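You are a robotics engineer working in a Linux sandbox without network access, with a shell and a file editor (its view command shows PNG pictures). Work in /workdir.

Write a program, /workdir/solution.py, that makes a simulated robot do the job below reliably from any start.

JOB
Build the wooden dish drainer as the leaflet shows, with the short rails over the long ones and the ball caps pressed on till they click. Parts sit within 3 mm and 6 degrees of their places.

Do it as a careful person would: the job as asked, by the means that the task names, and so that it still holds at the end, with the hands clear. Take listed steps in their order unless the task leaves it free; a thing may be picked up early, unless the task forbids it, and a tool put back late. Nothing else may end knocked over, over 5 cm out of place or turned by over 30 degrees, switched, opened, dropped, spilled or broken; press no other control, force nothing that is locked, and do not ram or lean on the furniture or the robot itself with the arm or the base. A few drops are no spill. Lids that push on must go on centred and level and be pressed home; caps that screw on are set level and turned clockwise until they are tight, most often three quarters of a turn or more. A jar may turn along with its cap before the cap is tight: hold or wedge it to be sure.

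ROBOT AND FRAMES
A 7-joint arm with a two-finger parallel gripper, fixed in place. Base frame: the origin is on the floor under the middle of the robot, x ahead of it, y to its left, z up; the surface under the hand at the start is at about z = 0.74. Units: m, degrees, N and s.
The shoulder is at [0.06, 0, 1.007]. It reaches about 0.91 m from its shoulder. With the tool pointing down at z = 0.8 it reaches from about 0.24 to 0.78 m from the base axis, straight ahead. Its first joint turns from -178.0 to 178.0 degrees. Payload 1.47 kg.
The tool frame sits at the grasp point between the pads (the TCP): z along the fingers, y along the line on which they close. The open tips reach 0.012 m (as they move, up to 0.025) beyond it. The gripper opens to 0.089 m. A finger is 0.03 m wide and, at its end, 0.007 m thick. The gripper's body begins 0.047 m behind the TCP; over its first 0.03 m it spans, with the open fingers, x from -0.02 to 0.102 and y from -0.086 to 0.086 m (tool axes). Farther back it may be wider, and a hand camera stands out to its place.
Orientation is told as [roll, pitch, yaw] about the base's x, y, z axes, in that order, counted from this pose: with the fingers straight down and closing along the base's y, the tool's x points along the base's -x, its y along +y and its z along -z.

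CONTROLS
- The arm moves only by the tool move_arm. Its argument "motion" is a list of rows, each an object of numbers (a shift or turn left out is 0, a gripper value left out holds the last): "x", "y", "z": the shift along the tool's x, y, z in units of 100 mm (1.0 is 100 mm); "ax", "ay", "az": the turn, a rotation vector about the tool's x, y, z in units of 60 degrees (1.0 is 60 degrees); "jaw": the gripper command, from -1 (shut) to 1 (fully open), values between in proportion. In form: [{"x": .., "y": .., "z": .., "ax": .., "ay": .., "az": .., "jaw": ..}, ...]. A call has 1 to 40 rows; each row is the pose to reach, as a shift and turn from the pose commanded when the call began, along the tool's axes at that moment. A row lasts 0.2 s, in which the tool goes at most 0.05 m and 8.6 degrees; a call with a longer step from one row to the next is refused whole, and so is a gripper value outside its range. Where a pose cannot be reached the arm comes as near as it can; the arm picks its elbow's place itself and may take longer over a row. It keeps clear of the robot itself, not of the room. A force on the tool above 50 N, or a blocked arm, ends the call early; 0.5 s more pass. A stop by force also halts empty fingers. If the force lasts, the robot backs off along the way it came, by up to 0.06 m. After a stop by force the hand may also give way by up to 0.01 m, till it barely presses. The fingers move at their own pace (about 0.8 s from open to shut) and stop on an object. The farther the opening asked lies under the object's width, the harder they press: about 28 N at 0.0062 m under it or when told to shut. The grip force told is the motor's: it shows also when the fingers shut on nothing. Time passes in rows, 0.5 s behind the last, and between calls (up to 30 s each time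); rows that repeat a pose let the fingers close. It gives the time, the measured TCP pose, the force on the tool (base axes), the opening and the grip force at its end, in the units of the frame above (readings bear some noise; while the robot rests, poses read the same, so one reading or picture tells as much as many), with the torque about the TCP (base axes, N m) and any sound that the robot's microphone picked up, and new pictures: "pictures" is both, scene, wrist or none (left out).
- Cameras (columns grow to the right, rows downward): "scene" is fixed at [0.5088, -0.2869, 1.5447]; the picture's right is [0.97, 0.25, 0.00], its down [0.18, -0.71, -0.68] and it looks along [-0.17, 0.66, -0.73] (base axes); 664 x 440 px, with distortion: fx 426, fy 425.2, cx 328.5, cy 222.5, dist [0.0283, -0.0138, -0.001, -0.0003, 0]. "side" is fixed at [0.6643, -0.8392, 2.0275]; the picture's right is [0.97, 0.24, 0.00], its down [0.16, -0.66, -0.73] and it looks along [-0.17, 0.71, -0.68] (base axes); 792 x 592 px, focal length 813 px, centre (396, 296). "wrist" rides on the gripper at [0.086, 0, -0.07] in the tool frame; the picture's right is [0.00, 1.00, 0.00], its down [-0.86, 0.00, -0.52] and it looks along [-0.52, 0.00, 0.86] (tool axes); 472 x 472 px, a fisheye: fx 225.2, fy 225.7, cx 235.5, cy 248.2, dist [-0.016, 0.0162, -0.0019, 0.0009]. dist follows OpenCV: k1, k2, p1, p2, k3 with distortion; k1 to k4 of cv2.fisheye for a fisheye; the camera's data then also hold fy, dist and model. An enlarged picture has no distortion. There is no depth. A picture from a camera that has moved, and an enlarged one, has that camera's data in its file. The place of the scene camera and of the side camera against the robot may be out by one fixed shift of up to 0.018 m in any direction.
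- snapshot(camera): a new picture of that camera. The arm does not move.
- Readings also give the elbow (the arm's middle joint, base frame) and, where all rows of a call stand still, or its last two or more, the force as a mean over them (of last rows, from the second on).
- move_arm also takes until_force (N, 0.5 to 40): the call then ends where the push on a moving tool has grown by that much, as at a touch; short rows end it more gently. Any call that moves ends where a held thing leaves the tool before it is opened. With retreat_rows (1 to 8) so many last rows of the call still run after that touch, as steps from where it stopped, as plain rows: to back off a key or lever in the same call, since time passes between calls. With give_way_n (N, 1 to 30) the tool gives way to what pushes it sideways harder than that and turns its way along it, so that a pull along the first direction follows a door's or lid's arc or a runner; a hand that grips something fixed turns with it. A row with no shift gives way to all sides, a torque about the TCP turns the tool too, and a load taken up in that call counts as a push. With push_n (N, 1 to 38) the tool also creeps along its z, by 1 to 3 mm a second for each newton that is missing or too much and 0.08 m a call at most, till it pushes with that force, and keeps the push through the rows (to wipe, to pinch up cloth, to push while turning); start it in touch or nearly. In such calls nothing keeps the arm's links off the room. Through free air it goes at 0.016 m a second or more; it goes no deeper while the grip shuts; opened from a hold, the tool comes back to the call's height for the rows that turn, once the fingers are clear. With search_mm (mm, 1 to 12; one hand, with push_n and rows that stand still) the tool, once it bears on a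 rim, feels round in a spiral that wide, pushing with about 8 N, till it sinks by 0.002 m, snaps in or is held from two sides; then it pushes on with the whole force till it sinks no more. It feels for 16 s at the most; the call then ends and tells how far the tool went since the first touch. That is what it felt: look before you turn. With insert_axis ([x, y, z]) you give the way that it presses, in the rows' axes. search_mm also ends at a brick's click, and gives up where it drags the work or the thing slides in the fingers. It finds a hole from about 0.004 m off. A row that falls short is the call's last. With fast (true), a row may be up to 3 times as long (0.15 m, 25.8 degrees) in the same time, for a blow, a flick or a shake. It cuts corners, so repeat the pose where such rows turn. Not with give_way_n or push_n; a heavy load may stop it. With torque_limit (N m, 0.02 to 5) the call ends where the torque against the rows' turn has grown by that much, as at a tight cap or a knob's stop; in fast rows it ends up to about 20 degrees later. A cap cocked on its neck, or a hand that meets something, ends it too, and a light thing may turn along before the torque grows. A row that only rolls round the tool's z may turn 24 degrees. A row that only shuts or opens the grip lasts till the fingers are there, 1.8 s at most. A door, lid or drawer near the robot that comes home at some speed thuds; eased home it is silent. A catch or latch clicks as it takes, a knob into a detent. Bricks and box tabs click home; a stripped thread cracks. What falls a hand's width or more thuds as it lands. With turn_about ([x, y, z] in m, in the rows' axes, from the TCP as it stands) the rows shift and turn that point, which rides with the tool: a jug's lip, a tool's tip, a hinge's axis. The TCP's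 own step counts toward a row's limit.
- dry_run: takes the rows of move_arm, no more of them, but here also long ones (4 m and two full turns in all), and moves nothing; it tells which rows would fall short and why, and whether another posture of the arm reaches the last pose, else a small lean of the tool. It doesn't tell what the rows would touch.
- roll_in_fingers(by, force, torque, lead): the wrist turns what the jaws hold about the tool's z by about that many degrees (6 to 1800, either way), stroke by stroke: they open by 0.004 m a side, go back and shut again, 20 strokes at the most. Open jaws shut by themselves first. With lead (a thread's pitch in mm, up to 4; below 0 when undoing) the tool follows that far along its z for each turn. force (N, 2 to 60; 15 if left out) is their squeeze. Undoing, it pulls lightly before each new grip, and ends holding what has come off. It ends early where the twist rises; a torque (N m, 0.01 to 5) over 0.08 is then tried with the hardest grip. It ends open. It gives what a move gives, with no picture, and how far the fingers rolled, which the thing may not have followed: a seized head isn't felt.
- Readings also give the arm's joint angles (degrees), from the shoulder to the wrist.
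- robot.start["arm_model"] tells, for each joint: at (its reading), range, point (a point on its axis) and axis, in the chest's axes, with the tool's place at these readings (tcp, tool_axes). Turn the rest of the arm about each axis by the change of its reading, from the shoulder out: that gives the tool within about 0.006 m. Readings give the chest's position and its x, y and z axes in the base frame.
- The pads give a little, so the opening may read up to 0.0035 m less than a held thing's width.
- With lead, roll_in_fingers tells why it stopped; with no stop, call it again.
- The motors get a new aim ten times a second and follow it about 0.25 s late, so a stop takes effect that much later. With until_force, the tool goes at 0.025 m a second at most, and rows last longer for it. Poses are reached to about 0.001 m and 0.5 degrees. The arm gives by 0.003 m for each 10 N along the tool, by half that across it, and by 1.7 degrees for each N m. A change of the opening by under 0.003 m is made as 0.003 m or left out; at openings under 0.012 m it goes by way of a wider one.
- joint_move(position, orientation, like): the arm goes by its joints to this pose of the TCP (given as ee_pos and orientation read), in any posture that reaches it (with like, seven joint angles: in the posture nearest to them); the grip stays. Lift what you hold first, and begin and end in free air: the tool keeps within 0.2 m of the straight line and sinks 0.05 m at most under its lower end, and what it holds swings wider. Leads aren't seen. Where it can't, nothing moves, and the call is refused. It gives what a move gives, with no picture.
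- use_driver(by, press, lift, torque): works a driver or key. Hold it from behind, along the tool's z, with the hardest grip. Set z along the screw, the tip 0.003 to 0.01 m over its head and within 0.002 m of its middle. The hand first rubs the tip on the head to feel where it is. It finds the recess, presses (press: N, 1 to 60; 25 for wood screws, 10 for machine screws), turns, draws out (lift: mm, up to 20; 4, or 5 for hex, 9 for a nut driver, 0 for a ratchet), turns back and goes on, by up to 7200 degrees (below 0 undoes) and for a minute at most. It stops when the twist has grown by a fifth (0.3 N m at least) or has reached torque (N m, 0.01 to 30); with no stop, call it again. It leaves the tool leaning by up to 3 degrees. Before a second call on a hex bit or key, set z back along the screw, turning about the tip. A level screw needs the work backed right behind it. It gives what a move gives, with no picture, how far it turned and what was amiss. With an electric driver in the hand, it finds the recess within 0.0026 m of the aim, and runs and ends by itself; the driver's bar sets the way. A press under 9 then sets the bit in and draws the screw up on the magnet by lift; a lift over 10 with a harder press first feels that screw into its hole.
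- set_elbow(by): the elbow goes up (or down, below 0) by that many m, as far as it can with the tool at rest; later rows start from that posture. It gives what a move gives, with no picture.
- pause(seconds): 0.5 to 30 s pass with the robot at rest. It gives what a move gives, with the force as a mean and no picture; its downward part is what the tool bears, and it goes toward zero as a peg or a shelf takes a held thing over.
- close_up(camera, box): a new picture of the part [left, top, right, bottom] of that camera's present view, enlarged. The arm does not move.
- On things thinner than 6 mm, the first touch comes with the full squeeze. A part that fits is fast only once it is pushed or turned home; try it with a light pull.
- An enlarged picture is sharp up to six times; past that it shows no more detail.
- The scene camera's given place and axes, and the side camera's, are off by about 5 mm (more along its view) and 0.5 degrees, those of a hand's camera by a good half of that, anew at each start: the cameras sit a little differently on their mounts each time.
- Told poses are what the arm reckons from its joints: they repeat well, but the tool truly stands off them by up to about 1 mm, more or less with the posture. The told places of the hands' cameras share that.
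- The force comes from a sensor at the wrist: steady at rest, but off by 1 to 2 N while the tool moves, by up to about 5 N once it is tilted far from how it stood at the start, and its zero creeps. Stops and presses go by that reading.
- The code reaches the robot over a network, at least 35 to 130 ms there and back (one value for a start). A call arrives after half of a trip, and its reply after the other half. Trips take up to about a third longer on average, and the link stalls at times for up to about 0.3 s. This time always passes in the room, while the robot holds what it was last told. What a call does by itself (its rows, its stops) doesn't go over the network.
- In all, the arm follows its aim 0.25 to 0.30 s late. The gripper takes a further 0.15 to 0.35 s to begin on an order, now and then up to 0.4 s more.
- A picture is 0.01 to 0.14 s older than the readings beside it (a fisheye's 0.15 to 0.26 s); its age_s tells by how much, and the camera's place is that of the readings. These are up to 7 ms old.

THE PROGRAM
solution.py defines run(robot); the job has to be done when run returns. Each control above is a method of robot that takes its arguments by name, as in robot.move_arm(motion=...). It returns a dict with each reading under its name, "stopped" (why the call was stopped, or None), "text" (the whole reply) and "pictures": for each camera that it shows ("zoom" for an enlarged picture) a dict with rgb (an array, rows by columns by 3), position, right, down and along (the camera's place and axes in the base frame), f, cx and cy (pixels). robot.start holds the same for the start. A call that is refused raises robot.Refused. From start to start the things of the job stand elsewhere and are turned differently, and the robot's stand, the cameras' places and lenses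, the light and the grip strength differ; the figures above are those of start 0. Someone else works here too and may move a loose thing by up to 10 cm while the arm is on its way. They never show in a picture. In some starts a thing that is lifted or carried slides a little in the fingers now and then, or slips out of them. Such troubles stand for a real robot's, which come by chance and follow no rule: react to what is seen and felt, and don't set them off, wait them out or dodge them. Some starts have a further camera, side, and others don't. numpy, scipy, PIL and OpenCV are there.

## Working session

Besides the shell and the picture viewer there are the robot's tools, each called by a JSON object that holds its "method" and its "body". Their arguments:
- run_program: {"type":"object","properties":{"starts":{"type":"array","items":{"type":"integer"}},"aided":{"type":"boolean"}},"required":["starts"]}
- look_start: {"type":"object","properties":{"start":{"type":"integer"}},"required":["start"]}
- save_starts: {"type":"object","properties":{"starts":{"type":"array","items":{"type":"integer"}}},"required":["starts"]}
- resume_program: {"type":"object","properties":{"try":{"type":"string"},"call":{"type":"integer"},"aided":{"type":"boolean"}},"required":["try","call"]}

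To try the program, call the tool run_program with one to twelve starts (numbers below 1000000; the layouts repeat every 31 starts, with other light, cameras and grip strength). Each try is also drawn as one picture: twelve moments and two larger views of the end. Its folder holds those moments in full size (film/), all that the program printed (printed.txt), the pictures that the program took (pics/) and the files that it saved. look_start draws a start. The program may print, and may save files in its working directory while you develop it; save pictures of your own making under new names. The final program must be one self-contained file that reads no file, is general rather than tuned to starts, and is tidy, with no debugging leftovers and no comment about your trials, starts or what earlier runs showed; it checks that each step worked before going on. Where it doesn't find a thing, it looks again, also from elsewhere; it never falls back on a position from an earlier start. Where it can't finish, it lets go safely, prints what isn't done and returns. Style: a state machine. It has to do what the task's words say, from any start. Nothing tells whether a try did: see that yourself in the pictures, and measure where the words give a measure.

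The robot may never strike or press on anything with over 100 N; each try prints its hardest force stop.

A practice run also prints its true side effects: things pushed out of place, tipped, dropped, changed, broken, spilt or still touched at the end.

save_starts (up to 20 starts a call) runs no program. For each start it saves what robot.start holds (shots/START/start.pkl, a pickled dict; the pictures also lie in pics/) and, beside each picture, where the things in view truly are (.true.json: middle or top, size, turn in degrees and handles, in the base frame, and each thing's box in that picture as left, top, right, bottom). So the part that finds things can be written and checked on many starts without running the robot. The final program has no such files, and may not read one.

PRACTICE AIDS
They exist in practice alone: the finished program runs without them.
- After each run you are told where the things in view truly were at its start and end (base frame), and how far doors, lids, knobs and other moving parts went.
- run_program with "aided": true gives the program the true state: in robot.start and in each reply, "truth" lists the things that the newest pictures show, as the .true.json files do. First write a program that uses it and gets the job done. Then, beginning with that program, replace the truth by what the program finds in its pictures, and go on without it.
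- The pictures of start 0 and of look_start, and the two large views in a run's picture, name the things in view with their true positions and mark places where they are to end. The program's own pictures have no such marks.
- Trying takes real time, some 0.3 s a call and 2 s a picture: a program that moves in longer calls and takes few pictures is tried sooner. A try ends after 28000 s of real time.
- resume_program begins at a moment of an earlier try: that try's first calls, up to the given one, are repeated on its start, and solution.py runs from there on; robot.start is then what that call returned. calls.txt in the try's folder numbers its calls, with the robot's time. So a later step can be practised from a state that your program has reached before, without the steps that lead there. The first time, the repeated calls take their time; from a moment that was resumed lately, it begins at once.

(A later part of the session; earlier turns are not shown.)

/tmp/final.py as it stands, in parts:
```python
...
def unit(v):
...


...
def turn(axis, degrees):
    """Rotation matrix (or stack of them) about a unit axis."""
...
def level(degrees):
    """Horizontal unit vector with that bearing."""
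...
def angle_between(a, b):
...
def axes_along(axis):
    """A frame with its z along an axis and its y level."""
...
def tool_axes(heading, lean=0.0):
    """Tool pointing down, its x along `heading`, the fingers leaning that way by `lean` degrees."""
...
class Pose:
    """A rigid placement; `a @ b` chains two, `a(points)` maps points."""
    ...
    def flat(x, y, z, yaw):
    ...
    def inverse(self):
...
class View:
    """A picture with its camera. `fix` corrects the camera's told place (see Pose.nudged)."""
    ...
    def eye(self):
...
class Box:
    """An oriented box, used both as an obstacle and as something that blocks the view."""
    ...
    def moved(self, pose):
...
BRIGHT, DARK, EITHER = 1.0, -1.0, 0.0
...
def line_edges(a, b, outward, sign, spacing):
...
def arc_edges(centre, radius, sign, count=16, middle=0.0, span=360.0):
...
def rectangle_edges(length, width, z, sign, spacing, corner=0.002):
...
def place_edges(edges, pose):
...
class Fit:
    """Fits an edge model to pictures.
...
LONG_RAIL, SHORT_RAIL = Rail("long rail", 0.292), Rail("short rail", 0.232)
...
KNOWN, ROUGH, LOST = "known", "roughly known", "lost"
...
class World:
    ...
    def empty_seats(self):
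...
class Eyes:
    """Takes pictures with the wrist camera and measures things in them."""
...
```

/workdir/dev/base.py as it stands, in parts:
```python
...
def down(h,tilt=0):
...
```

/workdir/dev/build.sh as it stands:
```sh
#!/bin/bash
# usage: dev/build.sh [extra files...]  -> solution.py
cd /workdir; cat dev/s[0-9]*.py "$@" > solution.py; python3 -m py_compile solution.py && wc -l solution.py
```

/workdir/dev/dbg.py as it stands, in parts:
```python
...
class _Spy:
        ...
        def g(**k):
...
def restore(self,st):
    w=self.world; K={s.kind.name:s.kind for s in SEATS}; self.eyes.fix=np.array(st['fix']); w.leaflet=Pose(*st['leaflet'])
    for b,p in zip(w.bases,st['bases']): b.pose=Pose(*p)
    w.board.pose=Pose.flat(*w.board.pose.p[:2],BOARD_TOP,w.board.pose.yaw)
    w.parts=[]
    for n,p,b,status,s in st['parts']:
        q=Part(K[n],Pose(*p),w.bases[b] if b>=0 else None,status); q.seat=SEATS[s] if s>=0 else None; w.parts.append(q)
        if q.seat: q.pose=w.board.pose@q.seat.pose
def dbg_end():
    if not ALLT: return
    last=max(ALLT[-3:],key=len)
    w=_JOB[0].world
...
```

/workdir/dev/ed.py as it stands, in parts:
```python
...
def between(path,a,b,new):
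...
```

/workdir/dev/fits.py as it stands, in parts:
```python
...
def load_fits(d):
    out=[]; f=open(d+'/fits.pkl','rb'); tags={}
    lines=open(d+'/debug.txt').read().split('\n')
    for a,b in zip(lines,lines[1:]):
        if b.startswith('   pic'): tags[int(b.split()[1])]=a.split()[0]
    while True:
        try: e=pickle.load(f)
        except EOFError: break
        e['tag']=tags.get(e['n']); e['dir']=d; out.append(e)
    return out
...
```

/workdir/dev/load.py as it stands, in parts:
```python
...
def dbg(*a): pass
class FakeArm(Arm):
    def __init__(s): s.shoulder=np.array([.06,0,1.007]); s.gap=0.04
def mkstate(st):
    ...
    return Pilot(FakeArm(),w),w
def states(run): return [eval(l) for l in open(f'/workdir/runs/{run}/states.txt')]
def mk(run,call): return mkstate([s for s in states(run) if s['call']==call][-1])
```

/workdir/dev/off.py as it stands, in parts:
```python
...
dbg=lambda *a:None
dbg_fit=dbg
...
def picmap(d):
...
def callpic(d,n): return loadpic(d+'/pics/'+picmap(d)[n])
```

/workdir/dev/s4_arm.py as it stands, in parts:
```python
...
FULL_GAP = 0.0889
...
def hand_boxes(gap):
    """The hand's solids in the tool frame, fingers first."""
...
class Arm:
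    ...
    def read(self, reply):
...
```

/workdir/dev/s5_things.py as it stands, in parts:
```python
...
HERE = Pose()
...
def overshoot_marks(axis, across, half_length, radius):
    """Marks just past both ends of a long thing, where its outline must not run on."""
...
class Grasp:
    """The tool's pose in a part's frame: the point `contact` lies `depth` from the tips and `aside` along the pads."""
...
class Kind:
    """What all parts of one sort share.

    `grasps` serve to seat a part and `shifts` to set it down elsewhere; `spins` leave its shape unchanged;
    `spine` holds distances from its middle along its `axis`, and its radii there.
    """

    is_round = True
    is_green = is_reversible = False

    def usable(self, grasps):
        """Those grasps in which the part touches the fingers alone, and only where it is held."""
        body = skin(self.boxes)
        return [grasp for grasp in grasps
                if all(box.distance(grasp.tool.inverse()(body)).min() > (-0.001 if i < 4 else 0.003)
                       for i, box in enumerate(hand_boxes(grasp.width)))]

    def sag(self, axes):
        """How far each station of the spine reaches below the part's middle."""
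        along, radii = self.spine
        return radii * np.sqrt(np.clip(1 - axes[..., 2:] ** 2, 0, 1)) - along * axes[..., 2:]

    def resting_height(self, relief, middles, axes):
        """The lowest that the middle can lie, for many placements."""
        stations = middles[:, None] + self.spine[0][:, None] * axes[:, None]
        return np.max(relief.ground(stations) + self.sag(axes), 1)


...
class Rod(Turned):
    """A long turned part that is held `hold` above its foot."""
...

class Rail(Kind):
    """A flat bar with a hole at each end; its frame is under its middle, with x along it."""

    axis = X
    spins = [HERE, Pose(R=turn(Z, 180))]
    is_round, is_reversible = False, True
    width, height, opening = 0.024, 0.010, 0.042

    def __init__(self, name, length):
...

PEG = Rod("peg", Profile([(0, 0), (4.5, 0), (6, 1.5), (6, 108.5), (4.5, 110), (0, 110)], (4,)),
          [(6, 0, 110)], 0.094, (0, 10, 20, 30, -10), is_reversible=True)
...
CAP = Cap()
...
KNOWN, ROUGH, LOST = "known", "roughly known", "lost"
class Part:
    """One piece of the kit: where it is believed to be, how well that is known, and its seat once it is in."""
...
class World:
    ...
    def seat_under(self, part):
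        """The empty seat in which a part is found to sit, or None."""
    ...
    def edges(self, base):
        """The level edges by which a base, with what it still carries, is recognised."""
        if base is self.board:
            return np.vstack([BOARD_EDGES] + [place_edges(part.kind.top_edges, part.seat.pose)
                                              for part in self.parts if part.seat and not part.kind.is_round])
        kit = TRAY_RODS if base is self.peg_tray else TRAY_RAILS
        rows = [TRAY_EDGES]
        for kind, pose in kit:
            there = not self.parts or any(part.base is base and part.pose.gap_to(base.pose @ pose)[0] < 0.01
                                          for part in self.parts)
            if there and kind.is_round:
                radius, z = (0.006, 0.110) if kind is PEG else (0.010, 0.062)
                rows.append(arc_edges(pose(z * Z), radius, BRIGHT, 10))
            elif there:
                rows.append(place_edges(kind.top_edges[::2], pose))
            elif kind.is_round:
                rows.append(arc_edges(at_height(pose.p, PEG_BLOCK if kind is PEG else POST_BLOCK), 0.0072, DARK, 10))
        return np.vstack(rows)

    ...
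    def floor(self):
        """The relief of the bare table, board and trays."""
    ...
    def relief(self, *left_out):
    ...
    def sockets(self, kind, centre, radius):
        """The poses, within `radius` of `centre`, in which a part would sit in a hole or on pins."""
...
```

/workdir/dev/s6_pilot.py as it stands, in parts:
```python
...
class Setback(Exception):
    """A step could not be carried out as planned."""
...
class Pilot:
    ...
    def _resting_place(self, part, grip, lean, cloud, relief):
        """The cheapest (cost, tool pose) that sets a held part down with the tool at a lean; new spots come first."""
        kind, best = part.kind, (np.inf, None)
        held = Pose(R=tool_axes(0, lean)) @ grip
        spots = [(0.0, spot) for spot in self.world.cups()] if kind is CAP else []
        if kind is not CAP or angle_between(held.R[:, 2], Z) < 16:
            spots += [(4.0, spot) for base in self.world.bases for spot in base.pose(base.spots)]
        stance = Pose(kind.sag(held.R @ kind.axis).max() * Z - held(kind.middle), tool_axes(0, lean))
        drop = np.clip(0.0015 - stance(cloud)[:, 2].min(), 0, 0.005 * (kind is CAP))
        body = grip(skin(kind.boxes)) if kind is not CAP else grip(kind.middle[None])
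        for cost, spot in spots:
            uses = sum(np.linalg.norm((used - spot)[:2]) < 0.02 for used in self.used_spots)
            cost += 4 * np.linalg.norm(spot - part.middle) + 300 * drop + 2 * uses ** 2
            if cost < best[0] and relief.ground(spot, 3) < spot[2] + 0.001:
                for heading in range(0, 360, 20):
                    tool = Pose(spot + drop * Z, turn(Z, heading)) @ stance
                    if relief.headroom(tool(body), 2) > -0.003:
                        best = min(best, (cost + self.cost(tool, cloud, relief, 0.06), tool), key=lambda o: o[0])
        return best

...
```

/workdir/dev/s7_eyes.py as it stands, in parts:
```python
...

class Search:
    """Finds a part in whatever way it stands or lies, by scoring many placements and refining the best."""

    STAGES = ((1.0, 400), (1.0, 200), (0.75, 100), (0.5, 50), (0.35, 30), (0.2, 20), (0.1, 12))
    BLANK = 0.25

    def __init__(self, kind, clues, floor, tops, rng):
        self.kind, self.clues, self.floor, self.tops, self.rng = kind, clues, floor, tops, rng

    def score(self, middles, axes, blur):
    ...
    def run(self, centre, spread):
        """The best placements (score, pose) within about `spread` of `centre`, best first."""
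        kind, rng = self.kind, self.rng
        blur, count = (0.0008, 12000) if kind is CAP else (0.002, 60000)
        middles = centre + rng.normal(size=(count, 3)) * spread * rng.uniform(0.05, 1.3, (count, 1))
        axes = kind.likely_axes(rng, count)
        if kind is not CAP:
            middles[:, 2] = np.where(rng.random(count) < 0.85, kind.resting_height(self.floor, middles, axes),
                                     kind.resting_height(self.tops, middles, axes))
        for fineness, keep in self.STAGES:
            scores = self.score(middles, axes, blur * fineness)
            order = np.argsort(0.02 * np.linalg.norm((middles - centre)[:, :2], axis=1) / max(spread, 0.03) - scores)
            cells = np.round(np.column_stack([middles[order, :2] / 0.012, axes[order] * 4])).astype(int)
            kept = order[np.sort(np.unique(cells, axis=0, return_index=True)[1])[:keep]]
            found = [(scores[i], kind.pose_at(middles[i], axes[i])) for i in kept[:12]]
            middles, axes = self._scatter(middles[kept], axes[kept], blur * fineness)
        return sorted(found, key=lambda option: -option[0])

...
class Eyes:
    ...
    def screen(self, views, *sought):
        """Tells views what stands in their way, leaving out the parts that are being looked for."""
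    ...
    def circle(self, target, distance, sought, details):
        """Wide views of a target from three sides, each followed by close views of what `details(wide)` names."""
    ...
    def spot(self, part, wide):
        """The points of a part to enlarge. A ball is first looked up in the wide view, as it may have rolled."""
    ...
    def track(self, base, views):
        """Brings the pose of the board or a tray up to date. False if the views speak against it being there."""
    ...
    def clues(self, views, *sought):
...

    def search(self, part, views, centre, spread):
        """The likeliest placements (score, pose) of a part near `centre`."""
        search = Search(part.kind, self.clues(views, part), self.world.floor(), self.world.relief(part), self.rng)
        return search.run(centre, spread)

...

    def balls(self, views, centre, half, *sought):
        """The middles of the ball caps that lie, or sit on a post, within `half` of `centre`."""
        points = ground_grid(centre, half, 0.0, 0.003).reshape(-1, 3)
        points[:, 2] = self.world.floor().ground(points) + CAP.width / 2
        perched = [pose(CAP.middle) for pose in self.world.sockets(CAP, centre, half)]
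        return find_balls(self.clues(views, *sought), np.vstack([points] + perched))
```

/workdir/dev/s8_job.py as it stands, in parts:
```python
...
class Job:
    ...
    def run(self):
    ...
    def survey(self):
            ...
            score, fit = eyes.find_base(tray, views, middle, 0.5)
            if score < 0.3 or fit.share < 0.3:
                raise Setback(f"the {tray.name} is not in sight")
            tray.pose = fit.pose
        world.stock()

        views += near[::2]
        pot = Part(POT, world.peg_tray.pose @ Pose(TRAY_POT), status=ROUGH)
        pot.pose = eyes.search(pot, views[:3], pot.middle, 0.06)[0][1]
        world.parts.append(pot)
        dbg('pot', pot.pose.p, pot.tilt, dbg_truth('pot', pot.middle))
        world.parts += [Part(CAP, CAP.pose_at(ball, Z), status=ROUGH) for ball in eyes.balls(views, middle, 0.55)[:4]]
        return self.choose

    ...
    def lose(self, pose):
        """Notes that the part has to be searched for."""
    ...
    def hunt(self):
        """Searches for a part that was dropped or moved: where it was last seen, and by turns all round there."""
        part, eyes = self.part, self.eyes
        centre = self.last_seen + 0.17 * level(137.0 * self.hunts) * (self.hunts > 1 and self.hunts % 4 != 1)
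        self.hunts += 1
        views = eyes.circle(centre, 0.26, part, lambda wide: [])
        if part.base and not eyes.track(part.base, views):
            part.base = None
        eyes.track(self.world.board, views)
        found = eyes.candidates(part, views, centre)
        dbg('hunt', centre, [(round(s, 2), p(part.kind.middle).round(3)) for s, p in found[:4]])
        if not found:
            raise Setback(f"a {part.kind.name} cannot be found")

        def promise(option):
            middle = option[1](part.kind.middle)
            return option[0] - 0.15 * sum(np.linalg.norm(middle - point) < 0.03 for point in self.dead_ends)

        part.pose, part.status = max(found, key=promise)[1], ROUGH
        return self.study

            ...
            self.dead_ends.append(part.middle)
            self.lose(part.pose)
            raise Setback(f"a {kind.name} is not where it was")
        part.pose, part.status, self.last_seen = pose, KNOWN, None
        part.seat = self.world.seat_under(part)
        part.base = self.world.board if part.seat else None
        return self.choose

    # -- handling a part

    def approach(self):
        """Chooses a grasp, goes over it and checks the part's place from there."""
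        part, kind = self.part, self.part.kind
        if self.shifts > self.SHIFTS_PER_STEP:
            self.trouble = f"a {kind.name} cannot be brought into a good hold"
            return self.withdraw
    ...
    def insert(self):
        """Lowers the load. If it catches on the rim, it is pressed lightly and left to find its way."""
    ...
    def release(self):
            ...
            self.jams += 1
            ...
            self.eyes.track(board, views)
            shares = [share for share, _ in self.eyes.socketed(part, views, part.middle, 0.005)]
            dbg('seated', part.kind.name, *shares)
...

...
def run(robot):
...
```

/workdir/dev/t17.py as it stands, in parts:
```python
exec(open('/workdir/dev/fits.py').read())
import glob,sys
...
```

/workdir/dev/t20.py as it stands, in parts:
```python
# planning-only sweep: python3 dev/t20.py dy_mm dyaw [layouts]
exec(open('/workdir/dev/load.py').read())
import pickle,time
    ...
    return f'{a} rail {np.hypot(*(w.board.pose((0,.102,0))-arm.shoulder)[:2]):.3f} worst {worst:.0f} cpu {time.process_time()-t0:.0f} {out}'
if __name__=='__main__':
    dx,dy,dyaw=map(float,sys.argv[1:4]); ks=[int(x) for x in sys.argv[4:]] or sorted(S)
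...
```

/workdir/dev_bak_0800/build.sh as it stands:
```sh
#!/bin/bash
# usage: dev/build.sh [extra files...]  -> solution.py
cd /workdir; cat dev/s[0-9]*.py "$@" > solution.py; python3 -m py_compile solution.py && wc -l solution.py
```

View /tmp/m.png

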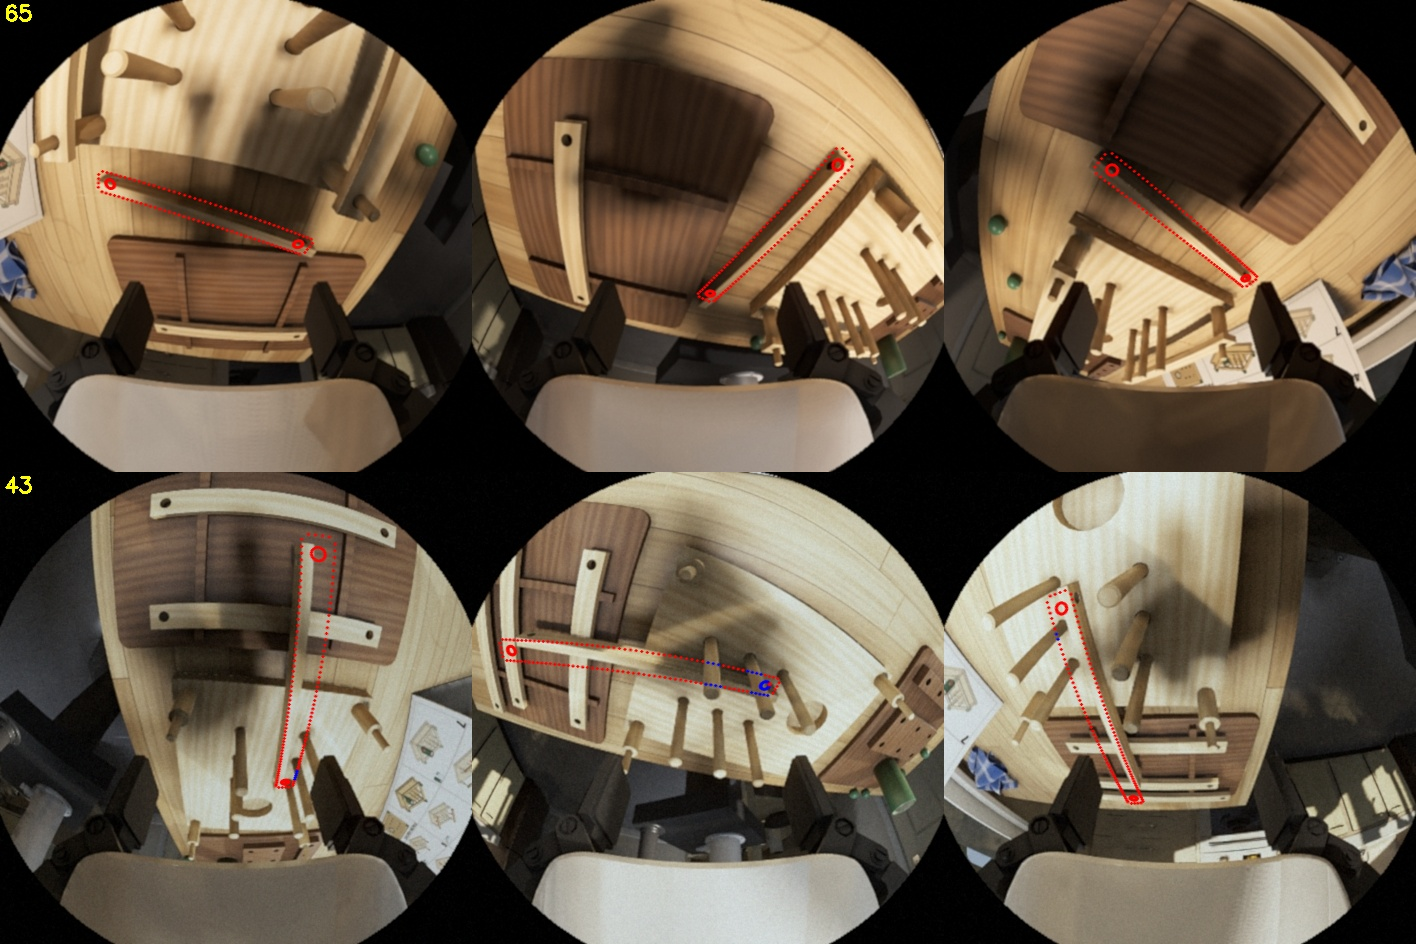

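```bash
cd /workdir && python3 - <<'EOF'
import sys; sys.path.insert(0,'dev'); from ed import *
sub('s5_things.py','''    `spine` holds distances from its middle along its `axis`, and its radii there.
    """

    is_round = True
    is_green = is_reversible = False
''','''    `spine` holds distances from its middle along its `axis`, and its radii there.
    The tool is canted by `rest_cant` degrees when it sets such a part down.
    """

    is_round = True
    is_green = is_reversible = False
    rest_cant = 0

    def stances(self):
        """The kinds that such a part can look like when it lies loose, the usual one first."""
        return [self]
''')
between('s5_things.py','class Rail(Kind):','PEG = Rod(','''class Bar(Kind):
    """A bar with a hole near each end; its frame is under its middle, with x along it."""

    axis = X
    spins = [HERE, Pose(R=turn(Z, 180))]
    is_round, is_reversible = False, True
    opening = 0.042

    def __init__(self, name, length, width, height):
        self.name, self.length, self.width, self.height = name, length, width, height
        self.middle = height / 2 * Z
        self.boxes = [Box(HERE, (-length / 2, -width / 2, 0), (length / 2, width / 2, height))]
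        self.spine = np.linspace(-0.5, 0.5, 31) * length, height / 2
        self.holes = [s * (length / 2 - 0.014) for s in (1, -1)]
        sketch = place_edges(self.sketch(0.03, 4), Pose(-self.middle))[:, :6]
        self.marks = np.vstack([np.column_stack([sketch, np.full(len(sketch), 1 / len(sketch))]),
                                overshoot_marks(X, Y, length / 2, width / 2)])
        self.fine_edges = self.sketch(0.005, 24)

    def sketch(self, spacing, count):
        """The edges that show from above and from the side of its y, with `count` samples round each hole."""
        raise NotImplementedError

    def edges(self, eye):
        return self.fine_edges if eye[1] > 0 else place_edges(self.fine_edges, self.spins[1])

    def pose_at(self, middle, axis):
        return Pose(middle, axes_along(axis) @ turn(Y, -90)) @ Pose(-self.middle)

    def outline(self, middles, axes, eye):
        side = unit(np.cross(Z, axes))
        facing = np.sign(np.sum(side * (eye - middles), 1, keepdims=True))
        frames = np.stack([axes, facing * side, np.cross(axes, side)], 1)
        return middles[:, None] + self.marks[:, :3] @ frames, self.marks[:, 3:6] @ frames, self.marks[:, 6]

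    @staticmethod
    def likely_axes(rng, count):
        slope = rng.normal(0, 0.2, (count, 1)) * (rng.random((count, 1)) < 0.6)
        return unit(level(rng.uniform(0, 360, count)) + slope * Z)

    @staticmethod
    def unrest(tilt):
        return 0.0 if tilt < 1 else np.inf


class Rail(Bar):
    """A rail that lies flat."""

    def __init__(self, name, length):
        super().__init__(name, length, 0.024, 0.010)
        self.grasps = [Grasp(self.width, (x, 0, 0.005), lean, depth, -0.0002 * lean,
                             abs(x - 0.03) * 20 + abs(lean) / 30 + (0.008 - depth) * 600)
                       for x in (-0.04, 0.0, 0.03, 0.045) for lean in (0, 10, 20, 30, -10) for depth in (0.008, 0.003)]
        self.shifts = [Grasp(self.width, (x, 0, 0.005), lean, 0.003, -0.0003 * lean, abs(x) * 40 + abs(lean) / 30)
                       for x in np.linspace(-0.4, 0.4, 9) * length for lean in (0, 15, 30, -15)]
        self.on_edge = RailOnEdge(self)

    def stances(self):
        return [self, self.on_edge]

    def sketch(self, spacing, count):
        return np.vstack([rectangle_edges(self.length, self.width, self.height, BRIGHT, spacing)]
                         + [arc_edges((x, 0, self.height), 0.005, DARK, count) for x in self.holes])


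class RailOnEdge(Bar):
    """A rail that has landed on its narrow side. It is set down elsewhere, canted so far that it falls flat."""

    grasps, rest_cant = (), 26

    def __init__(self, flat):
        super().__init__(flat.name, flat.length, flat.height, flat.width)
        self.shifts = [Grasp(self.width, (x, 0, self.height), lean, 0.007, 0.0, abs(x) * 40 + abs(lean) / 30)
                       for x in np.linspace(-0.3, 0.3, 7) * self.length for lean in (0, 15, 30, -15)]
        self.stances = flat.stances

    def sketch(self, spacing, count):
        face = Pose((0, self.width / 2, self.height / 2), turn(X, -90))
        return np.vstack([rectangle_edges(self.length, self.width, self.height, BRIGHT, spacing),
                          line_edges(*face([(s * self.length / 2, self.height / 2, 0) for s in (1, -1)]),
                                     -Z, EITHER, spacing)]
                         + [place_edges(arc_edges(x * X, 0.005, DARK, count // 2), face) for x in self.holes])


''')
sub('s5_things.py','kind.top_edges','kind.fine_edges',0)
sub('s6_pilot.py','''        held = Pose(R=tool_axes(0, lean)) @ grip
''','''        axes = tool_axes(0, lean) @ turn(X, kind.rest_cant)
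        held = Pose(R=axes) @ grip
''')
sub('s6_pilot.py','held(kind.middle), tool_axes(0, lean))','held(kind.middle), axes)')

sub('s7_eyes.py','''class Search:
''','''class Guess(namedtuple("Guess", "merit kind pose")):
    """One way in which a part may stand or lie."""

    @property
    def middle(self):
        return self.pose(self.kind.middle)


def likeliest(guesses):
    return max(guesses, key=lambda guess: guess.merit)


class Search:
''')
sub('s7_eyes.py','''"""The best placements (score, pose) within about `spread` of `centre`, best first."""''','''"""The best guesses within about `spread` of `centre`, best first."""''')
sub('s7_eyes.py','found = [(scores[i], kind.pose_at(middles[i], axes[i])) for i in kept[:12]]','found = [Guess(scores[i], kind, kind.pose_at(middles[i], axes[i])) for i in kept[:12]]')
sub('s7_eyes.py','return sorted(found, key=lambda option: -option[0])','return sorted(found, key=lambda guess: -guess.merit)')
between('s7_eyes.py','    def search(self, part, views, centre, spread):','    def balls(self','''    def search(self, part, views, centre, spread, count):
        """The `count` best guesses, for each stance, at how a part lies near `centre`."""
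        scene = self.clues(views, part), self.world.floor(), self.world.relief(part), self.rng
        return [guess for kind in part.kind.stances() for guess in Search(kind, *scene).run(centre, spread)[:count]]

    def socketed(self, part, views, centre, radius):
        """Guesses that a part sits in one of the sockets within `radius` of `centre`."""
        kind = part.kind.stances()[0]
        spread, reaches = [0.5, 0.5, 0.3, 0.5, 0.5 if kind.is_round else 0.1, 0], (0.002, 0.001)
        if kind is CAP:
            spread, reaches = [0.7, 0.7, 2, 2, 2, 0], (0.003, 0.001)
        fits = [(Fit(kind.edges, pose, self.screen(views, part), spread, reaches), pose)
                for pose in self.world.sockets(kind, centre, radius)]
        return [Guess(fit.share * (fit.change[2] < 2), kind, pose) for fit, pose in fits]

    def candidates(self, part, views, centre):
        """Guesses at where wide views show a lost part."""
        if part.kind is CAP:
            balls = self.balls(views, centre, 0.4, part)
            return [Guess(-np.linalg.norm(ball - centre), CAP, CAP.pose_at(ball, Z)) for ball in balls]
        spread = [3, 3, 3, 3, 3, 0 if part.kind.is_round else 2]
        return ([Guess(merit + 0.3 * Fit(kind.edges, pose, views, spread, (0.003, 0.0015)).share, kind, pose)
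                 for merit, kind, pose in self.search(part, views, centre, 0.07, 12) if merit > 0.3]
                + [guess for guess in self.socketed(part, views, centre, 0.08) if guess.merit > 0.3])

    def measure(self, part, views):
        """Just how a roughly known part stands or lies, as a guess; None if it is not there."""
        is_cap = part.kind is CAP
        searched = [view for view in self.screen(views, part) if (view.model is None) == is_cap]
        swing = 8 if is_cap else 3
        spread, reaches = [3, 3, 3, swing, swing, 0 if part.kind.is_round else 2], (0.003, 0.0015, 0.001)[is_cap:]
        fits = [(guess, Fit(guess.kind.edges, guess.pose, views, spread, reaches, Pose(guess.middle, guess.pose.R)))
                for guess in self.search(part, searched, part.middle, 0.004 if is_cap else 0.02, 4)]
        (merit, kind, _), fit = max(fits, key=lambda option: option[0].merit + 0.5 * option[1].share)
        dbg('measure', type(kind).__name__, [(round(float(g.merit), 2), round(f.share, 2)) for g, f in fits])
        dbg_fit('study', Part(kind, part.pose), views[1::2] if kind.is_round else views[::3], fit)
        for guess in self.socketed(part, views, part.middle, 0.015):
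            dbg('socket', guess.merit)
            if guess.merit > max(0.28, 0.85 * fit.share):
                return guess
        if merit < 0.3 or fit.share < 0.3:
            return None
        middle, axis = fit.pose(kind.middle), fit.pose.R @ kind.axis
        axis = -axis if kind.is_reversible and axis[2] < 0 else axis
        is_upright = kind.is_round and angle_between(axis, Z) < (8 if is_cap else 2)
        return Guess(merit, kind, kind.pose_at(middle, Z if is_upright else axis))

''')
sub('s8_job.py','pot.pose = eyes.search(pot, views[:3], pot.middle, 0.06)[0][1]','pot.pose = eyes.search(pot, views[:3], pot.middle, 0.06, 1)[0].pose')
between('s8_job.py',"        dbg('hunt'",'    # -- handling a part','''        dbg('hunt', centre, [(round(g.merit, 2), type(g.kind).__name__, g.middle.round(3)) for g in sorted(found, key=lambda g: -g.merit)[:4]])
        if not found:
            raise Setback(f"a {part.kind.name} cannot be found")

        def promise(guess):
            return guess.merit - 0.15 * sum(np.linalg.norm(guess.middle - point) < 0.03 for point in self.dead_ends)

        _, part.kind, part.pose = max(found, key=promise)
        part.status = ROUGH
        return self.study

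    def study(self):
        """Looks closely at a part from three sides, to learn just how it stands or lies."""
        part, eyes = self.part, self.eyes
        views = eyes.circle(part.middle, 0.16 if part.kind is CAP else 0.22, part, lambda wide: eyes.spot(part, wide))
        eyes.track(self.world.board, views)
        guess = eyes.measure(part, views)
        if guess is None:
            self.dead_ends.append(part.middle)
            self.lose(part.pose)
            raise Setback(f"a {part.kind.name} is not where it was")
        part.kind, part.pose, part.status, self.last_seen = guess.kind, guess.pose, KNOWN, None
        part.seat = self.world.seat_under(part)
        part.base = self.world.board if part.seat else None
        return self.choose

''')
sub('s8_job.py','shares = [share for share, _ in self.eyes.socketed(part, views, part.middle, 0.005)]','shares = [guess.merit for guess in self.eyes.socketed(part, views, part.middle, 0.005)]')
sub('s7_eyes.py','''def likeliest(guesses):
    return max(guesses, key=lambda guess: guess.merit)


''','')
EOF
cat dev/off.py | head -60; grep -n "fit_part\|top_edges" dev/s*.py
```

```text
import pickle,sys,glob
sys.path.insert(0,'/workdir')
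from mont import mont
for f in sorted(glob.glob('/workdir/dev/s[0-9]*.py')): exec(compile(open(f).read(),f,'exec'))
dbg=lambda *a:None
dbg_fit=dbg
def rect(v,pose,xr,yr,res,grid=0.02):
    u,w=np.meshgrid(np.arange(*xr,res),np.arange(yr[1],yr[0],-res))
    im=np.nan_to_num(v.sample(pose(np.stack([u,w,0*u],-1))))[...,::-1].astype(np.uint8).copy()
    if grid:
        ov=im.copy()
        for g in np.arange(np.ceil(xr[0]/grid)*grid,xr[1],grid):
            k=int(round((g-xr[0])/res)); cv2.line(ov,(k,0),(k,9999),(255,128,0),1); cv2.putText(im,f'{g*1000:.0f}',(k,10),0,.33,(0,255,255)); cv2.putText(ov,f'{g*1000:.0f}',(k,10),0,.33,(0,255,255))
        for g in np.arange(np.ceil(yr[0]/grid)*grid,yr[1],grid):
            k=int(round((yr[1]-g)/res)); cv2.line(ov,(0,k),(9999,k),(255,128,0),1); cv2.putText(im,f'{g*1000:.0f}',(0,k),0,.33,(0,255,255)); cv2.putText(ov,f'{g*1000:.0f}',(0,k),0,.33,(0,255,255))
        im=cv2.addWeighted(im,.65,ov,.35,0)
    return im
def truth(r,name): return [t for t in r['truth'] if name in t['name']]
def draw(v,edges,pose=None,scale=2,col=(0,0,255),im=None):
    if im is None: im=cv2.resize(v.rgb[...,::-1].astype(np.uint8),None,fx=scale,fy=scale,interpolation=cv2.INTER_CUBIC)
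    P=edges[:,:3] if pose is None else pose(edges[:,:3])
    for u in (v.project(P)+.5)*scale-.5:
        if np.all(np.abs(u)<5000): cv2.circle(im,(int(u[0]*16),int(u[1]*16)),16,col,-1,cv2.LINE_AA,4)
    return im
import json
def loadpic(path):
    j=json.load(open(path+'.json')); j['rgb']=cv2.imread(path+'.png')[...,::-1]; return j
import os,functools
@functools.lru_cache(None)
def picmap(d):
    calls=[int(l.split()[0]) for l in open(d+'/calls.txt') if 'snapshot' in l or 'close_up' in l]
    files=sorted((f[:-4] for f in os.listdir(d+'/pics') if f.endswith('.png') and not f.startswith('000')),key=lambda f:int(f.split('_')[0]))
    return dict(zip(calls,files))
def callpic(d,n): return loadpic(d+'/pics/'+picmap(d)[n])
dev/s7_eyes.py:271:    def fit_part(self, part, views, spread, reaches, frame=None, start=None):
dev/s7_eyes.py:276:        fit = self.fit_part(part, views, [1, 1, 2, 1, 1, 0], (0.003, 0.0015))
dev/s7_eyes.py:284:        stayed = self.fit_part(part, views, [0.5, 0.5, 0.5, 0.3, 0.3, 0.3], (0.0015, 0.0008), tool)
dev/s7_eyes.py:288:        slid = max((self.fit_part(part, views, [2, 0.5, 2, 0.3, swing / 2, 0.3], (0.003, 0.0015, 0.0008), tool,
dev/s7_eyes.py:308:            fit = self.fit_part(post, views, [0.5, 0.5, 0, 1, 1, 0], (0.002, 0.001, 0.0006))
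dev/s8_job.py:177:        fit = self.eyes.fit_part(part, views, spread, (0.005, 0.002, 0.001), frame)
```

```bash
cd /workdir && cat > dev/t21.py <<'EOF'
# offline: rail studies (and the hunts before them) replayed with the present code
exec(open('/workdir/dev/fits.py').read())
src=open('/workdir/dev/load.py').read(); exec(src[src.index('class FakeArm'):])
dbg_truth=lambda *a:''
MOUNT=Pose((.086,0,-.07),Rotation.from_matrix(np.array([[0,1,0],[-.86,0,-.52],[-.52,0,.86]]).T).as_matrix())
def mkeyes(pl,w,fix):
    e=Eyes.__new__(Eyes); e.world,e.pilot,e.arm,e.fix,e.rng,e.mount=w,pl,pl.arm,np.array(fix),pl.rng,MOUNT; return e
def view(d,n,fix):
    v=View(callpic(d,n),np.array(fix)); tool=v.told@MOUNT.inverse(); v.hand=[b.moved(tool) for b in hand_boxes(FULL_GAP)]; v.load=[]; return v
def job(a):
    run,e=a; d='/workdir/runs/'+run; out=[]
    global dbg
    dbg=lambda *x: out.append(x) if x[0]=='measure' else None
    calls=[int(s['pic'].split('_')[0]) for s in e['views']]
    st=[s for s in states(run) if s['call']<calls[0]][-1]; pl,w=mkstate(st); eyes=mkeyes(pl,w,st['fix'])
    kind={'long rail':LONG_RAIL,'short rail':SHORT_RAIL}[e['kind']]
    loose=[p for p in w.parts if p.kind is kind and not p.seat]
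    odd=[p for p in loose if p.status!=KNOWN or p.base is None]
    part=odd[0] if odd else min(loose,key=lambda p:np.linalg.norm(p.middle-w.board.pose.p))
    part.pose,part.status=Pose(*e['prior']),ROUGH
    views=[view(d,c+k,st['fix']) for c in calls for k in range(3)]
    ts=[t for t in e['truth'] if t['name']==e['kind']]
    g=eyes.measure(part,views)
    def tr(m):
        if not ts: return ''
        t=min(ts,key=lambda t:np.linalg.norm(np.array(t['centre'])-m)); return f"{((np.array(t['centre'])-m)*1000).round(1)} tilt {t['tilt']}"
    s=f"{run} {e['n']} prior {tr(part.middle)} -> {g and (type(g.kind).__name__,tr(g.middle))} {out[0][2][0],out[0][2][4]}"
    pm=picmap(d); prev=sorted(c for c in pm if c<calls[0])[-3:]
    if all('wrist' in pm[c] for c in prev):
        hv=[view(d,c,st['fix']) for c in prev]
        A=sum(np.eye(3)-np.outer(v.pose.R[:,2],v.pose.R[:,2]) for v in hv)
        hl=[l for l in open(d+'/debug.txt').read().split(f'   pic {e["n"]} ')[0].split('\n') if l.startswith('hunt')][-1]
        centre=np.array([float(x) for x in hl[6:hl.index(']')].split()])
        part.status=LOST
        c=sorted(eyes.candidates(part,hv,centre),key=lambda g:-g.merit); seen=[]; top=[]
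        for g in c:
            if all(g.kind is not k or np.linalg.norm(g.middle-m)>.03 for k,m in seen): seen.append((g.kind,g.middle)); top.append((round(float(g.merit),2),type(g.kind).__name__,tr(g.middle)))
        s+=f'\n      hunt {top[:3]}'
    return s
if __name__=='__main__':
    from multiprocessing import Pool
    todo=[]
    for a in sys.argv[1:]:
        run,_,n=a.partition(':')
        todo+=[(run,e) for e in load_fits('/workdir/runs/'+run) if e['tag']=='study' and 'rail' in e['kind']][:int(n or 99)]
    with Pool(2) as p:
        for s in p.imap(job,todo): print(s,flush=True)
EOF
grep -c '^study .* rail' runs/0{18,33,34,35}_*/debug.txt | grep -v ':0'; export OMP_NUM_THREADS=1; timeout 550 python3 dev/t21.py 034_start157:5 034_start164:4
```

```text
runs/018_start62/debug.txt:14
runs/018_start71/debug.txt:7
runs/018_start73/debug.txt:16
runs/033_start126/debug.txt:3
runs/033_start129/debug.txt:16
runs/033_start133/debug.txt:1
runs/034_start157/debug.txt:23
runs/034_start160/debug.txt:3
runs/034_start162/debug.txt:7
runs/034_start164/debug.txt:17
runs/035_start12/debug.txt:15
runs/035_start18/debug.txt:2
runs/035_start19/debug.txt:3
034_start157 54 prior [ 0.1 -1.6  1. ] tilt 0 -> ('Rail', '[-1.2 -1.3  0.2] tilt 0') ((0.76, np.float64(0.54)), (0.5, np.float64(0.34)))
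      hunt [(0.99, 'Rail', '[ 0.2 -1.9  0.8] tilt 0'), (0.57, 'RailOnEdge', '[10.3  7.  -8.5] tilt 0')]
034_start157 60 prior [-1.7 -2.3 -0.1] tilt 0 -> ('Rail', '[-1.5 -1.6 -0.1] tilt 0') ((0.77, np.float64(0.62)), (0.42, np.float64(0.19)))
      hunt [(0.98, 'Rail', '[-1.6 -2.1 -0.1] tilt 0'), (0.53, 'RailOnEdge', '[-6.7  5.7 -5.6] tilt 0')]
034_start157 62 prior [143.3   0.8 -47.2] tilt 90 -> ('RailOnEdge', '[ 32.  -17.7 -18. ] tilt 90') ((0.24, np.float64(0.24)), (0.45, np.float64(0.32)))
      hunt [(0.93, 'RailOnEdge', '[-1.4 -1.4  0.8] tilt 90'), (0.73, 'RailOnEdge', '[-31.5   4.2   0.4] tilt 90'), (0.52, 'Rail', '[144.1 -43.9 -45.6] tilt 90')]
034_start157 63 prior [ 0.8  3.8 -3.2] tilt 90 -> ('RailOnEdge', '[-1. -1.  0.] tilt 90') ((0.29, np.float64(0.11)), (0.73, np.float64(0.5)))
      hunt [(0.92, 'RailOnEdge', '[-0.3 -1.4 -0.4] tilt 90'), (0.41, 'Rail', '[-0.5 -5.5  8.3] tilt 90')]
034_start157 64 prior [107.9 251.3 -71. ] tilt 90 -> None ((0.24, np.float64(0.12)), (0.33, np.float64(0.25)))
      hunt [(0.45, 'RailOnEdge', '[ 92.3 210.6 -22.4] tilt 90'), (0.45, 'Rail', '[143.3 281.4 -54.5] tilt 90'), (0.44, 'Rail', '[ 71.4 284.4 -96.1] tilt 90')]
034_start164 42 prior [113.2  14.3 -49.2] tilt 90 -> None ((0.29, np.float64(0.28)), (0.38, np.float64(0.19)))
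      hunt [(0.75, 'RailOnEdge', '[ 1.2 -0.4  1.1] tilt 90'), (0.46, 'Rail', '[117.2  12.4 -48. ] tilt 90'), (0.44, 'Rail', '[ 91.5   5.6 -64.3] tilt 90')]
034_start164 43 prior [-4.9  5.5  4.7] tilt 90 -> ('RailOnEdge', '[ 0.3 -0.4  0.4] tilt 90') ((0.27, np.float64(0.19)), (0.5, np.float64(0.64)))
      hunt [(0.76, 'RailOnEdge', '[ 0.8 -0.5  1.9] tilt 90'), (0.38, 'Rail', '[ 3.4  0.5 -0.7] tilt 90')]
034_start164 44 prior [ 40.6 240.2  39. ] tilt 90 -> ('RailOnEdge', '[ 36.1 230.3  22.3] tilt 90') ((0.4, np.float64(0.27)), (0.42, np.float64(0.32)))
      hunt [(0.54, 'RailOnEdge', '[ 74.6 232.9  29.1] tilt 90'), (0.53, 'RailOnEdge', '[123.9 182.6  29.6] tilt 90'), (0.48, 'Rail', '[ 40.3 239.7  39. ] tilt 90')]
034_start164 45 prior [120.2 144.9  23.2] tilt 0 -> ('RailOnEdge', '[115.3 144.2  13.1] tilt 0') ((0.38, np.float64(0.33)), (0.43, np.float64(0.32)))
      hunt [(0.61, 'RailOnEdge', '[-4.6  2.7  2. ] tilt 90'), (0.58, 'RailOnEdge', '[ 18.5 -20.1   1.4] tilt 90'), (0.53, 'Rail', '[119.8 145.1  23.9] tilt 0')]
```

```bash
cd /workdir && export OMP_NUM_THREADS=1; timeout 570 python3 dev/t21.py 033_start126 033_start129:6 033_start133 034_start160 034_start162 035_start12:8 035_start18 035_start19 | sed 's/np.float64//g' | cut -c1-210
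```

```text
033_start126 24 prior [-0.6  1.   1. ] tilt 0 -> ('Rail', '[-0.1  0.4  0.1] tilt 0') ((0.76, (0.75)), (0.4, (0.2)))
      hunt [(0.95, 'Rail', '[-0.3  0.9  1. ] tilt 0'), (0.57, 'RailOnEdge', '[ 8.7  5.9 -5.4] tilt 0')]
033_start126 26 prior [-0.2  0.4 -0.7] tilt 0 -> ('Rail', '[-0.1  0.6 -0. ] tilt 0') ((0.64, (0.66)), (0.42, (0.2)))
033_start126 32 prior [-0.4 -0.1  0.8] tilt 0 -> ('Rail', '[-0.3  0.1 -0.1] tilt 0') ((0.88, (0.67)), (0.5, (0.3)))
      hunt [(1.04, 'Rail', '[-0.4  0.1  1. ] tilt 0'), (0.55, 'RailOnEdge', '[-6.8  6.5 -7.2] tilt 0')]
033_start129 31 prior [ 1.4 -0.5  0.4] tilt 0 -> ('Rail', '[ 1.1 -0.1  0.1] tilt 0') ((0.7, (0.74)), (0.38, (0.13)))
      hunt [(0.92, 'Rail', '[ 1.6 -0.2  0.3] tilt 0'), (0.5, 'RailOnEdge', '[  1.5 -12.2  -9.2] tilt 0')]
033_start129 32 prior [ 4.4 -7.4  0.1] tilt 0 -> ('Rail', '[ 0.9 -0.6  0.5] tilt 0') ((0.81, (0.7)), (0.36, (0.26)))
033_start129 34 prior [ 0.  -0.4  0.6] tilt 0 -> ('Rail', '[-0.1 -0.8  0.5] tilt 0') ((0.81, (0.69)), (0.4, (0.34)))
033_start129 36 prior [ 0.5 -0.4  1.7] tilt 1 -> ('Rail', '[ 0.6 -0.4  0. ] tilt 1') ((0.84, (0.79)), (0.42, (0.34)))
033_start129 38 prior [-0.8 -0.3 -1.8] tilt 1 -> ('Rail', '[ 0.8 -0.3  0.4] tilt 1') ((0.84, (0.72)), (0.43, (0.1)))
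033_start129 40 prior [ 1.2 -0.7 -0. ] tilt 0 -> ('Rail', '[ 0.5 -1.4  0.1] tilt 0') ((0.76, (0.66)), (0.43, (0.28)))
033_start133 24 prior [-1.3  0.7 -0. ] tilt 0 -> ('Rail', '[-1.3  0.7 -0. ] tilt 0') ((0.41, (0.3)), (0.41, (0.37)))
034_start160 34 prior [ 1.  -0.5  0.9] tilt 0 -> ('Rail', '[ 0.7 -0.6  0.1] tilt 0') ((0.51, (0.57)), (0.39, (0.19)))
      hunt [(0.72, 'Rail', '[ 0.9 -0.5  0.8] tilt 0'), (0.44, 'RailOnEdge', '[ 5.3 -0.9 -5.9] tilt 0')]
034_start160 38 prior [ 0.8 -1.4  1.3] tilt 0 -> ('Rail', '[ 0.9 -0.7  0.1] tilt 0') ((0.69, (0.69)), (0.47, (0.19)))
      hunt [(0.97, 'Rail', '[ 0.6 -1.3  0.9] tilt 0'), (0.57, 'RailOnEdge', '[-4.6  6.  -6.8] tilt 0')]
034_start160 40 prior [0.1 0.5 0.6] tilt 0 -> ('Rail', '[-0.  -0.3  0.2] tilt 0') ((0.56, (0.66)), (0.37, (0.26)))
      hunt [(0.62, 'Rail', '[ 1.  -0.6  1.3] tilt 0'), (0.5, 'RailOnEdge', '[ 5.8 -9.8  7.1] tilt 0'), (0.47, 'RailOnEdge', '[-31.9  11.2   5.3] tilt 0')]
034_start162 32 prior [ 0.3 -0.5  0.6] tilt 180 -> ('Rail', '[ 0.4 -0.2 -0.3] tilt 180') ((0.58, (0.68)), (0.37, (0.23)))
      hunt [(0.76, 'Rail', '[ 0.4 -0.8  1.3] tilt 180'), (0.49, 'RailOnEdge', '[  8.7   9.8 -17. ] tilt 180')]
034_start162 36 prior [0.7 0.6 0.5] tilt 180 -> ('Rail', '[0.7 0.2 0.5] tilt 180') ((0.85, (0.64)), (0.46, (0.16)))
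      hunt [(1.01, 'Rail', '[0.9 0.4 0.7] tilt 180'), (0.48, 'RailOnEdge', '[-3.4 -9.2 -7.7] tilt 180')]
034_start162 37 prior [ 0.9 -0.8  0.5] tilt 180 -> ('Rail', '[ 0.6  0.5 -0.3] tilt 180') ((0.81, (0.65)), (0.4, (0.17)))
034_start162 38 prior [-0.8 11.3 -0.3] tilt 180 -> ('Rail', '[1.2 0.2 0. ] tilt 180') ((0.62, (0.73)), (0.36, (0.32)))
034_start162 39 prior [-2.5  1.4  0. ] tilt 180 -> ('Rail', '[ 0.7 -0.3 -0.4] tilt 180') ((0.85, (0.72)), (0.48, (0.24)))
034_start162 41 prior [ 0.8 -0.3  1.1] tilt 179 -> ('Rail', '[ 1.2 -0.1  0.1] tilt 179') ((0.83, (0.68)), (0.48, (0.2)))
034_start162 45 prior [ 0.9 -0.4 -0. ] tilt 0 -> ('Rail', '[ 1.  -0.3  0.4] tilt 0') ((0.35, (0.6)), (0.31, (0.15)))
      hunt [(0.64, 'Rail', '[ 0.7 -0.7 -0. ] tilt 0')]
035_start12 22 prior  -> ('Rail', '') ((0.73, (0.72)), (0.42, (0.2)))
035_start12 24 prior  -> ('Rail', '') ((0.86, (0.81)), (0.45, (0.24)))
035_start12 26 prior  -> ('Rail', '') ((0.79, (0.7)), (0.43, (0.13)))
035_start12 28 prior  -> ('Rail', '') ((0.71, (0.7)), (0.48, (0.29)))
035_start12 30 prior  -> ('Rail', '') ((0.73, (0.6)), (0.44, (0.18)))
035_start12 32 prior  -> ('Rail', '') ((0.61, (0.59)), (0.39, (0.26)))
035_start12 34 prior  -> ('Rail', '') ((0.65, (0.59)), (0.34, (0.11)))
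035_start12 36 prior  -> ('Rail', '') ((0.59, (0.61)), (0.37, (0.13)))
035_start18 26 prior  -> ('Rail', '') ((0.76, (0.72)), (0.42, (0.2)))
035_start18 28 prior  -> ('Rail', '') ((0.79, (0.6)), (0.43, (0.19)))
      hunt [(0.98, 'Rail', ''), (0.57, 'RailOnEdge', '')]
035_start19 32 prior  -> ('Rail', '') ((0.69, (0.68)), (0.44, (0.17)))
      hunt [(0.81, 'Rail', ''), (0.52, 'RailOnEdge', ''), (0.5, 'Rail', '')]
035_start19 33 prior  -> ('Rail', '') ((0.8, (0.64)), (0.46, (0.31)))
035_start19 35 prior  -> ('Rail', '') ((0.81, (0.69)), (0.46, (0.24)))
```

```bash
cd /workdir && python3 - <<'EOF'
import sys; sys.path.insert(0,'dev'); from ed import *
sub('s7_eyes.py','if merit < 0.3 or fit.share < 0.3:','if merit < 0.3 or fit.share < (0.3 if kind.is_round else 0.4):')
sub('dbg.py','''        if q.seat: q.pose=w.board.pose@q.seat.pose
''','''        if q.seat: q.pose=w.board.pose@q.seat.pose
        if status==LOST: self.seat,self.part=w.empty_seats and None,q; self.lose(q.pose)
    if self.part: self.seat=w.empty_seats()[0]
''')
for r,c in ((157,652),(164,493)):
    print([ (s['call'],[p[0] for p in s['parts'] if p[3]=='lost']) for s in map(eval,open(f'runs/034_start{r}/states.txt')) if c-30<s['call']<c+20])
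EOF
```

```text
[(623, ['short rail']), (641, []), (655, ['short rail'])]
[(480, []), (496, ['long rail'])]
```

```bash
cd /workdir && dev/resume.py 034_start157:655 034_start164:496 && dev/build.sh dev/dbg.py dev/r_state.py
```

```text
2357 solution.py
```

{"method": "resume_program", "body": {"try": "034_start164", "call": 496, "aided": true}}

```text
start 164: the program ran to its end; ended at 1591 s after 319 calls; force stops 0; side effects: none; picture: runs/038_start164/film.png
truly, at the start (base frame, m): drilled drainer board middle [0.32, 0.48, 0.752], turned -51.0 degrees; plate peg middle [0.499, 0.293, 0.807], turned -45.0 degrees; plate peg middle [0.548, 0.244, 0.807], turned -45.0 degrees; plate peg middle [0.598, 0.194, 0.807], turned -45.0 degrees; plate peg middle [0.541, 0.336, 0.807], turned -45.0 degrees; plate peg middle [0.59, 0.286, 0.807], turned -45.0 degrees; plate peg middle [0.64, 0.237, 0.807], turned -45.0 degrees; corner post middle [0.586, 0.404, 0.8], turned -45.0 degrees; corner post middle [0.627, 0.363, 0.8], turned -45.0 degrees; corner post middle [0.668, 0.322, 0.8], turned -45.0 degrees; corner post middle [0.709, 0.281, 0.8], turned -45.0 degrees; long rail middle [0.051, 0.762, 0.767], turned 42.0 degrees; short rail middle [0.088, 0.721, 0.767], turned 42.0 degrees; long rail middle [0.125, 0.679, 0.767], turned 42.0 degrees; short rail middle [0.162, 0.637, 0.767], turned 42.0 degrees; cutlery pot middle [0.528, 0.181, 0.807], turned 105.0 degrees
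truly, at the end (base frame, m): drilled drainer board middle [0.32, 0.48, 0.752], turned -50.0 degrees; plate peg middle [0.294, 0.574, 0.801], turned 81.0 degrees; plate peg middle [0.35, 0.506, 0.801], turned -5.0 degrees; plate peg middle [0.261, 0.489, 0.801], turned 39.0 degrees; plate peg middle [0.323, 0.539, 0.801], turned 25.0 degrees; plate peg middle [0.233, 0.523, 0.801], turned -5.0 degrees; plate peg middle [0.289, 0.455, 0.801], turned 7.0 degrees; corner post middle [0.315, 0.647, 0.794], turned -98.0 degrees; corner post middle [0.483, 0.444, 0.794], turned 110.0 degrees; corner post middle [0.157, 0.518, 0.794], turned 41.0 degrees; corner post middle [0.325, 0.314, 0.794], turned -45.0 degrees; long rail middle [0.241, 0.416, 0.815], turned 130.0 degrees; short rail middle [0.404, 0.378, 0.825], turned -140.0 degrees; long rail middle [0.398, 0.546, 0.815], turned -50.0 degrees; short rail middle [0.236, 0.583, 0.825], turned 39.0 degrees; cutlery pot middle [0.366, 0.425, 0.801], turned -140.0 degrees
The dish drainer is built.
```

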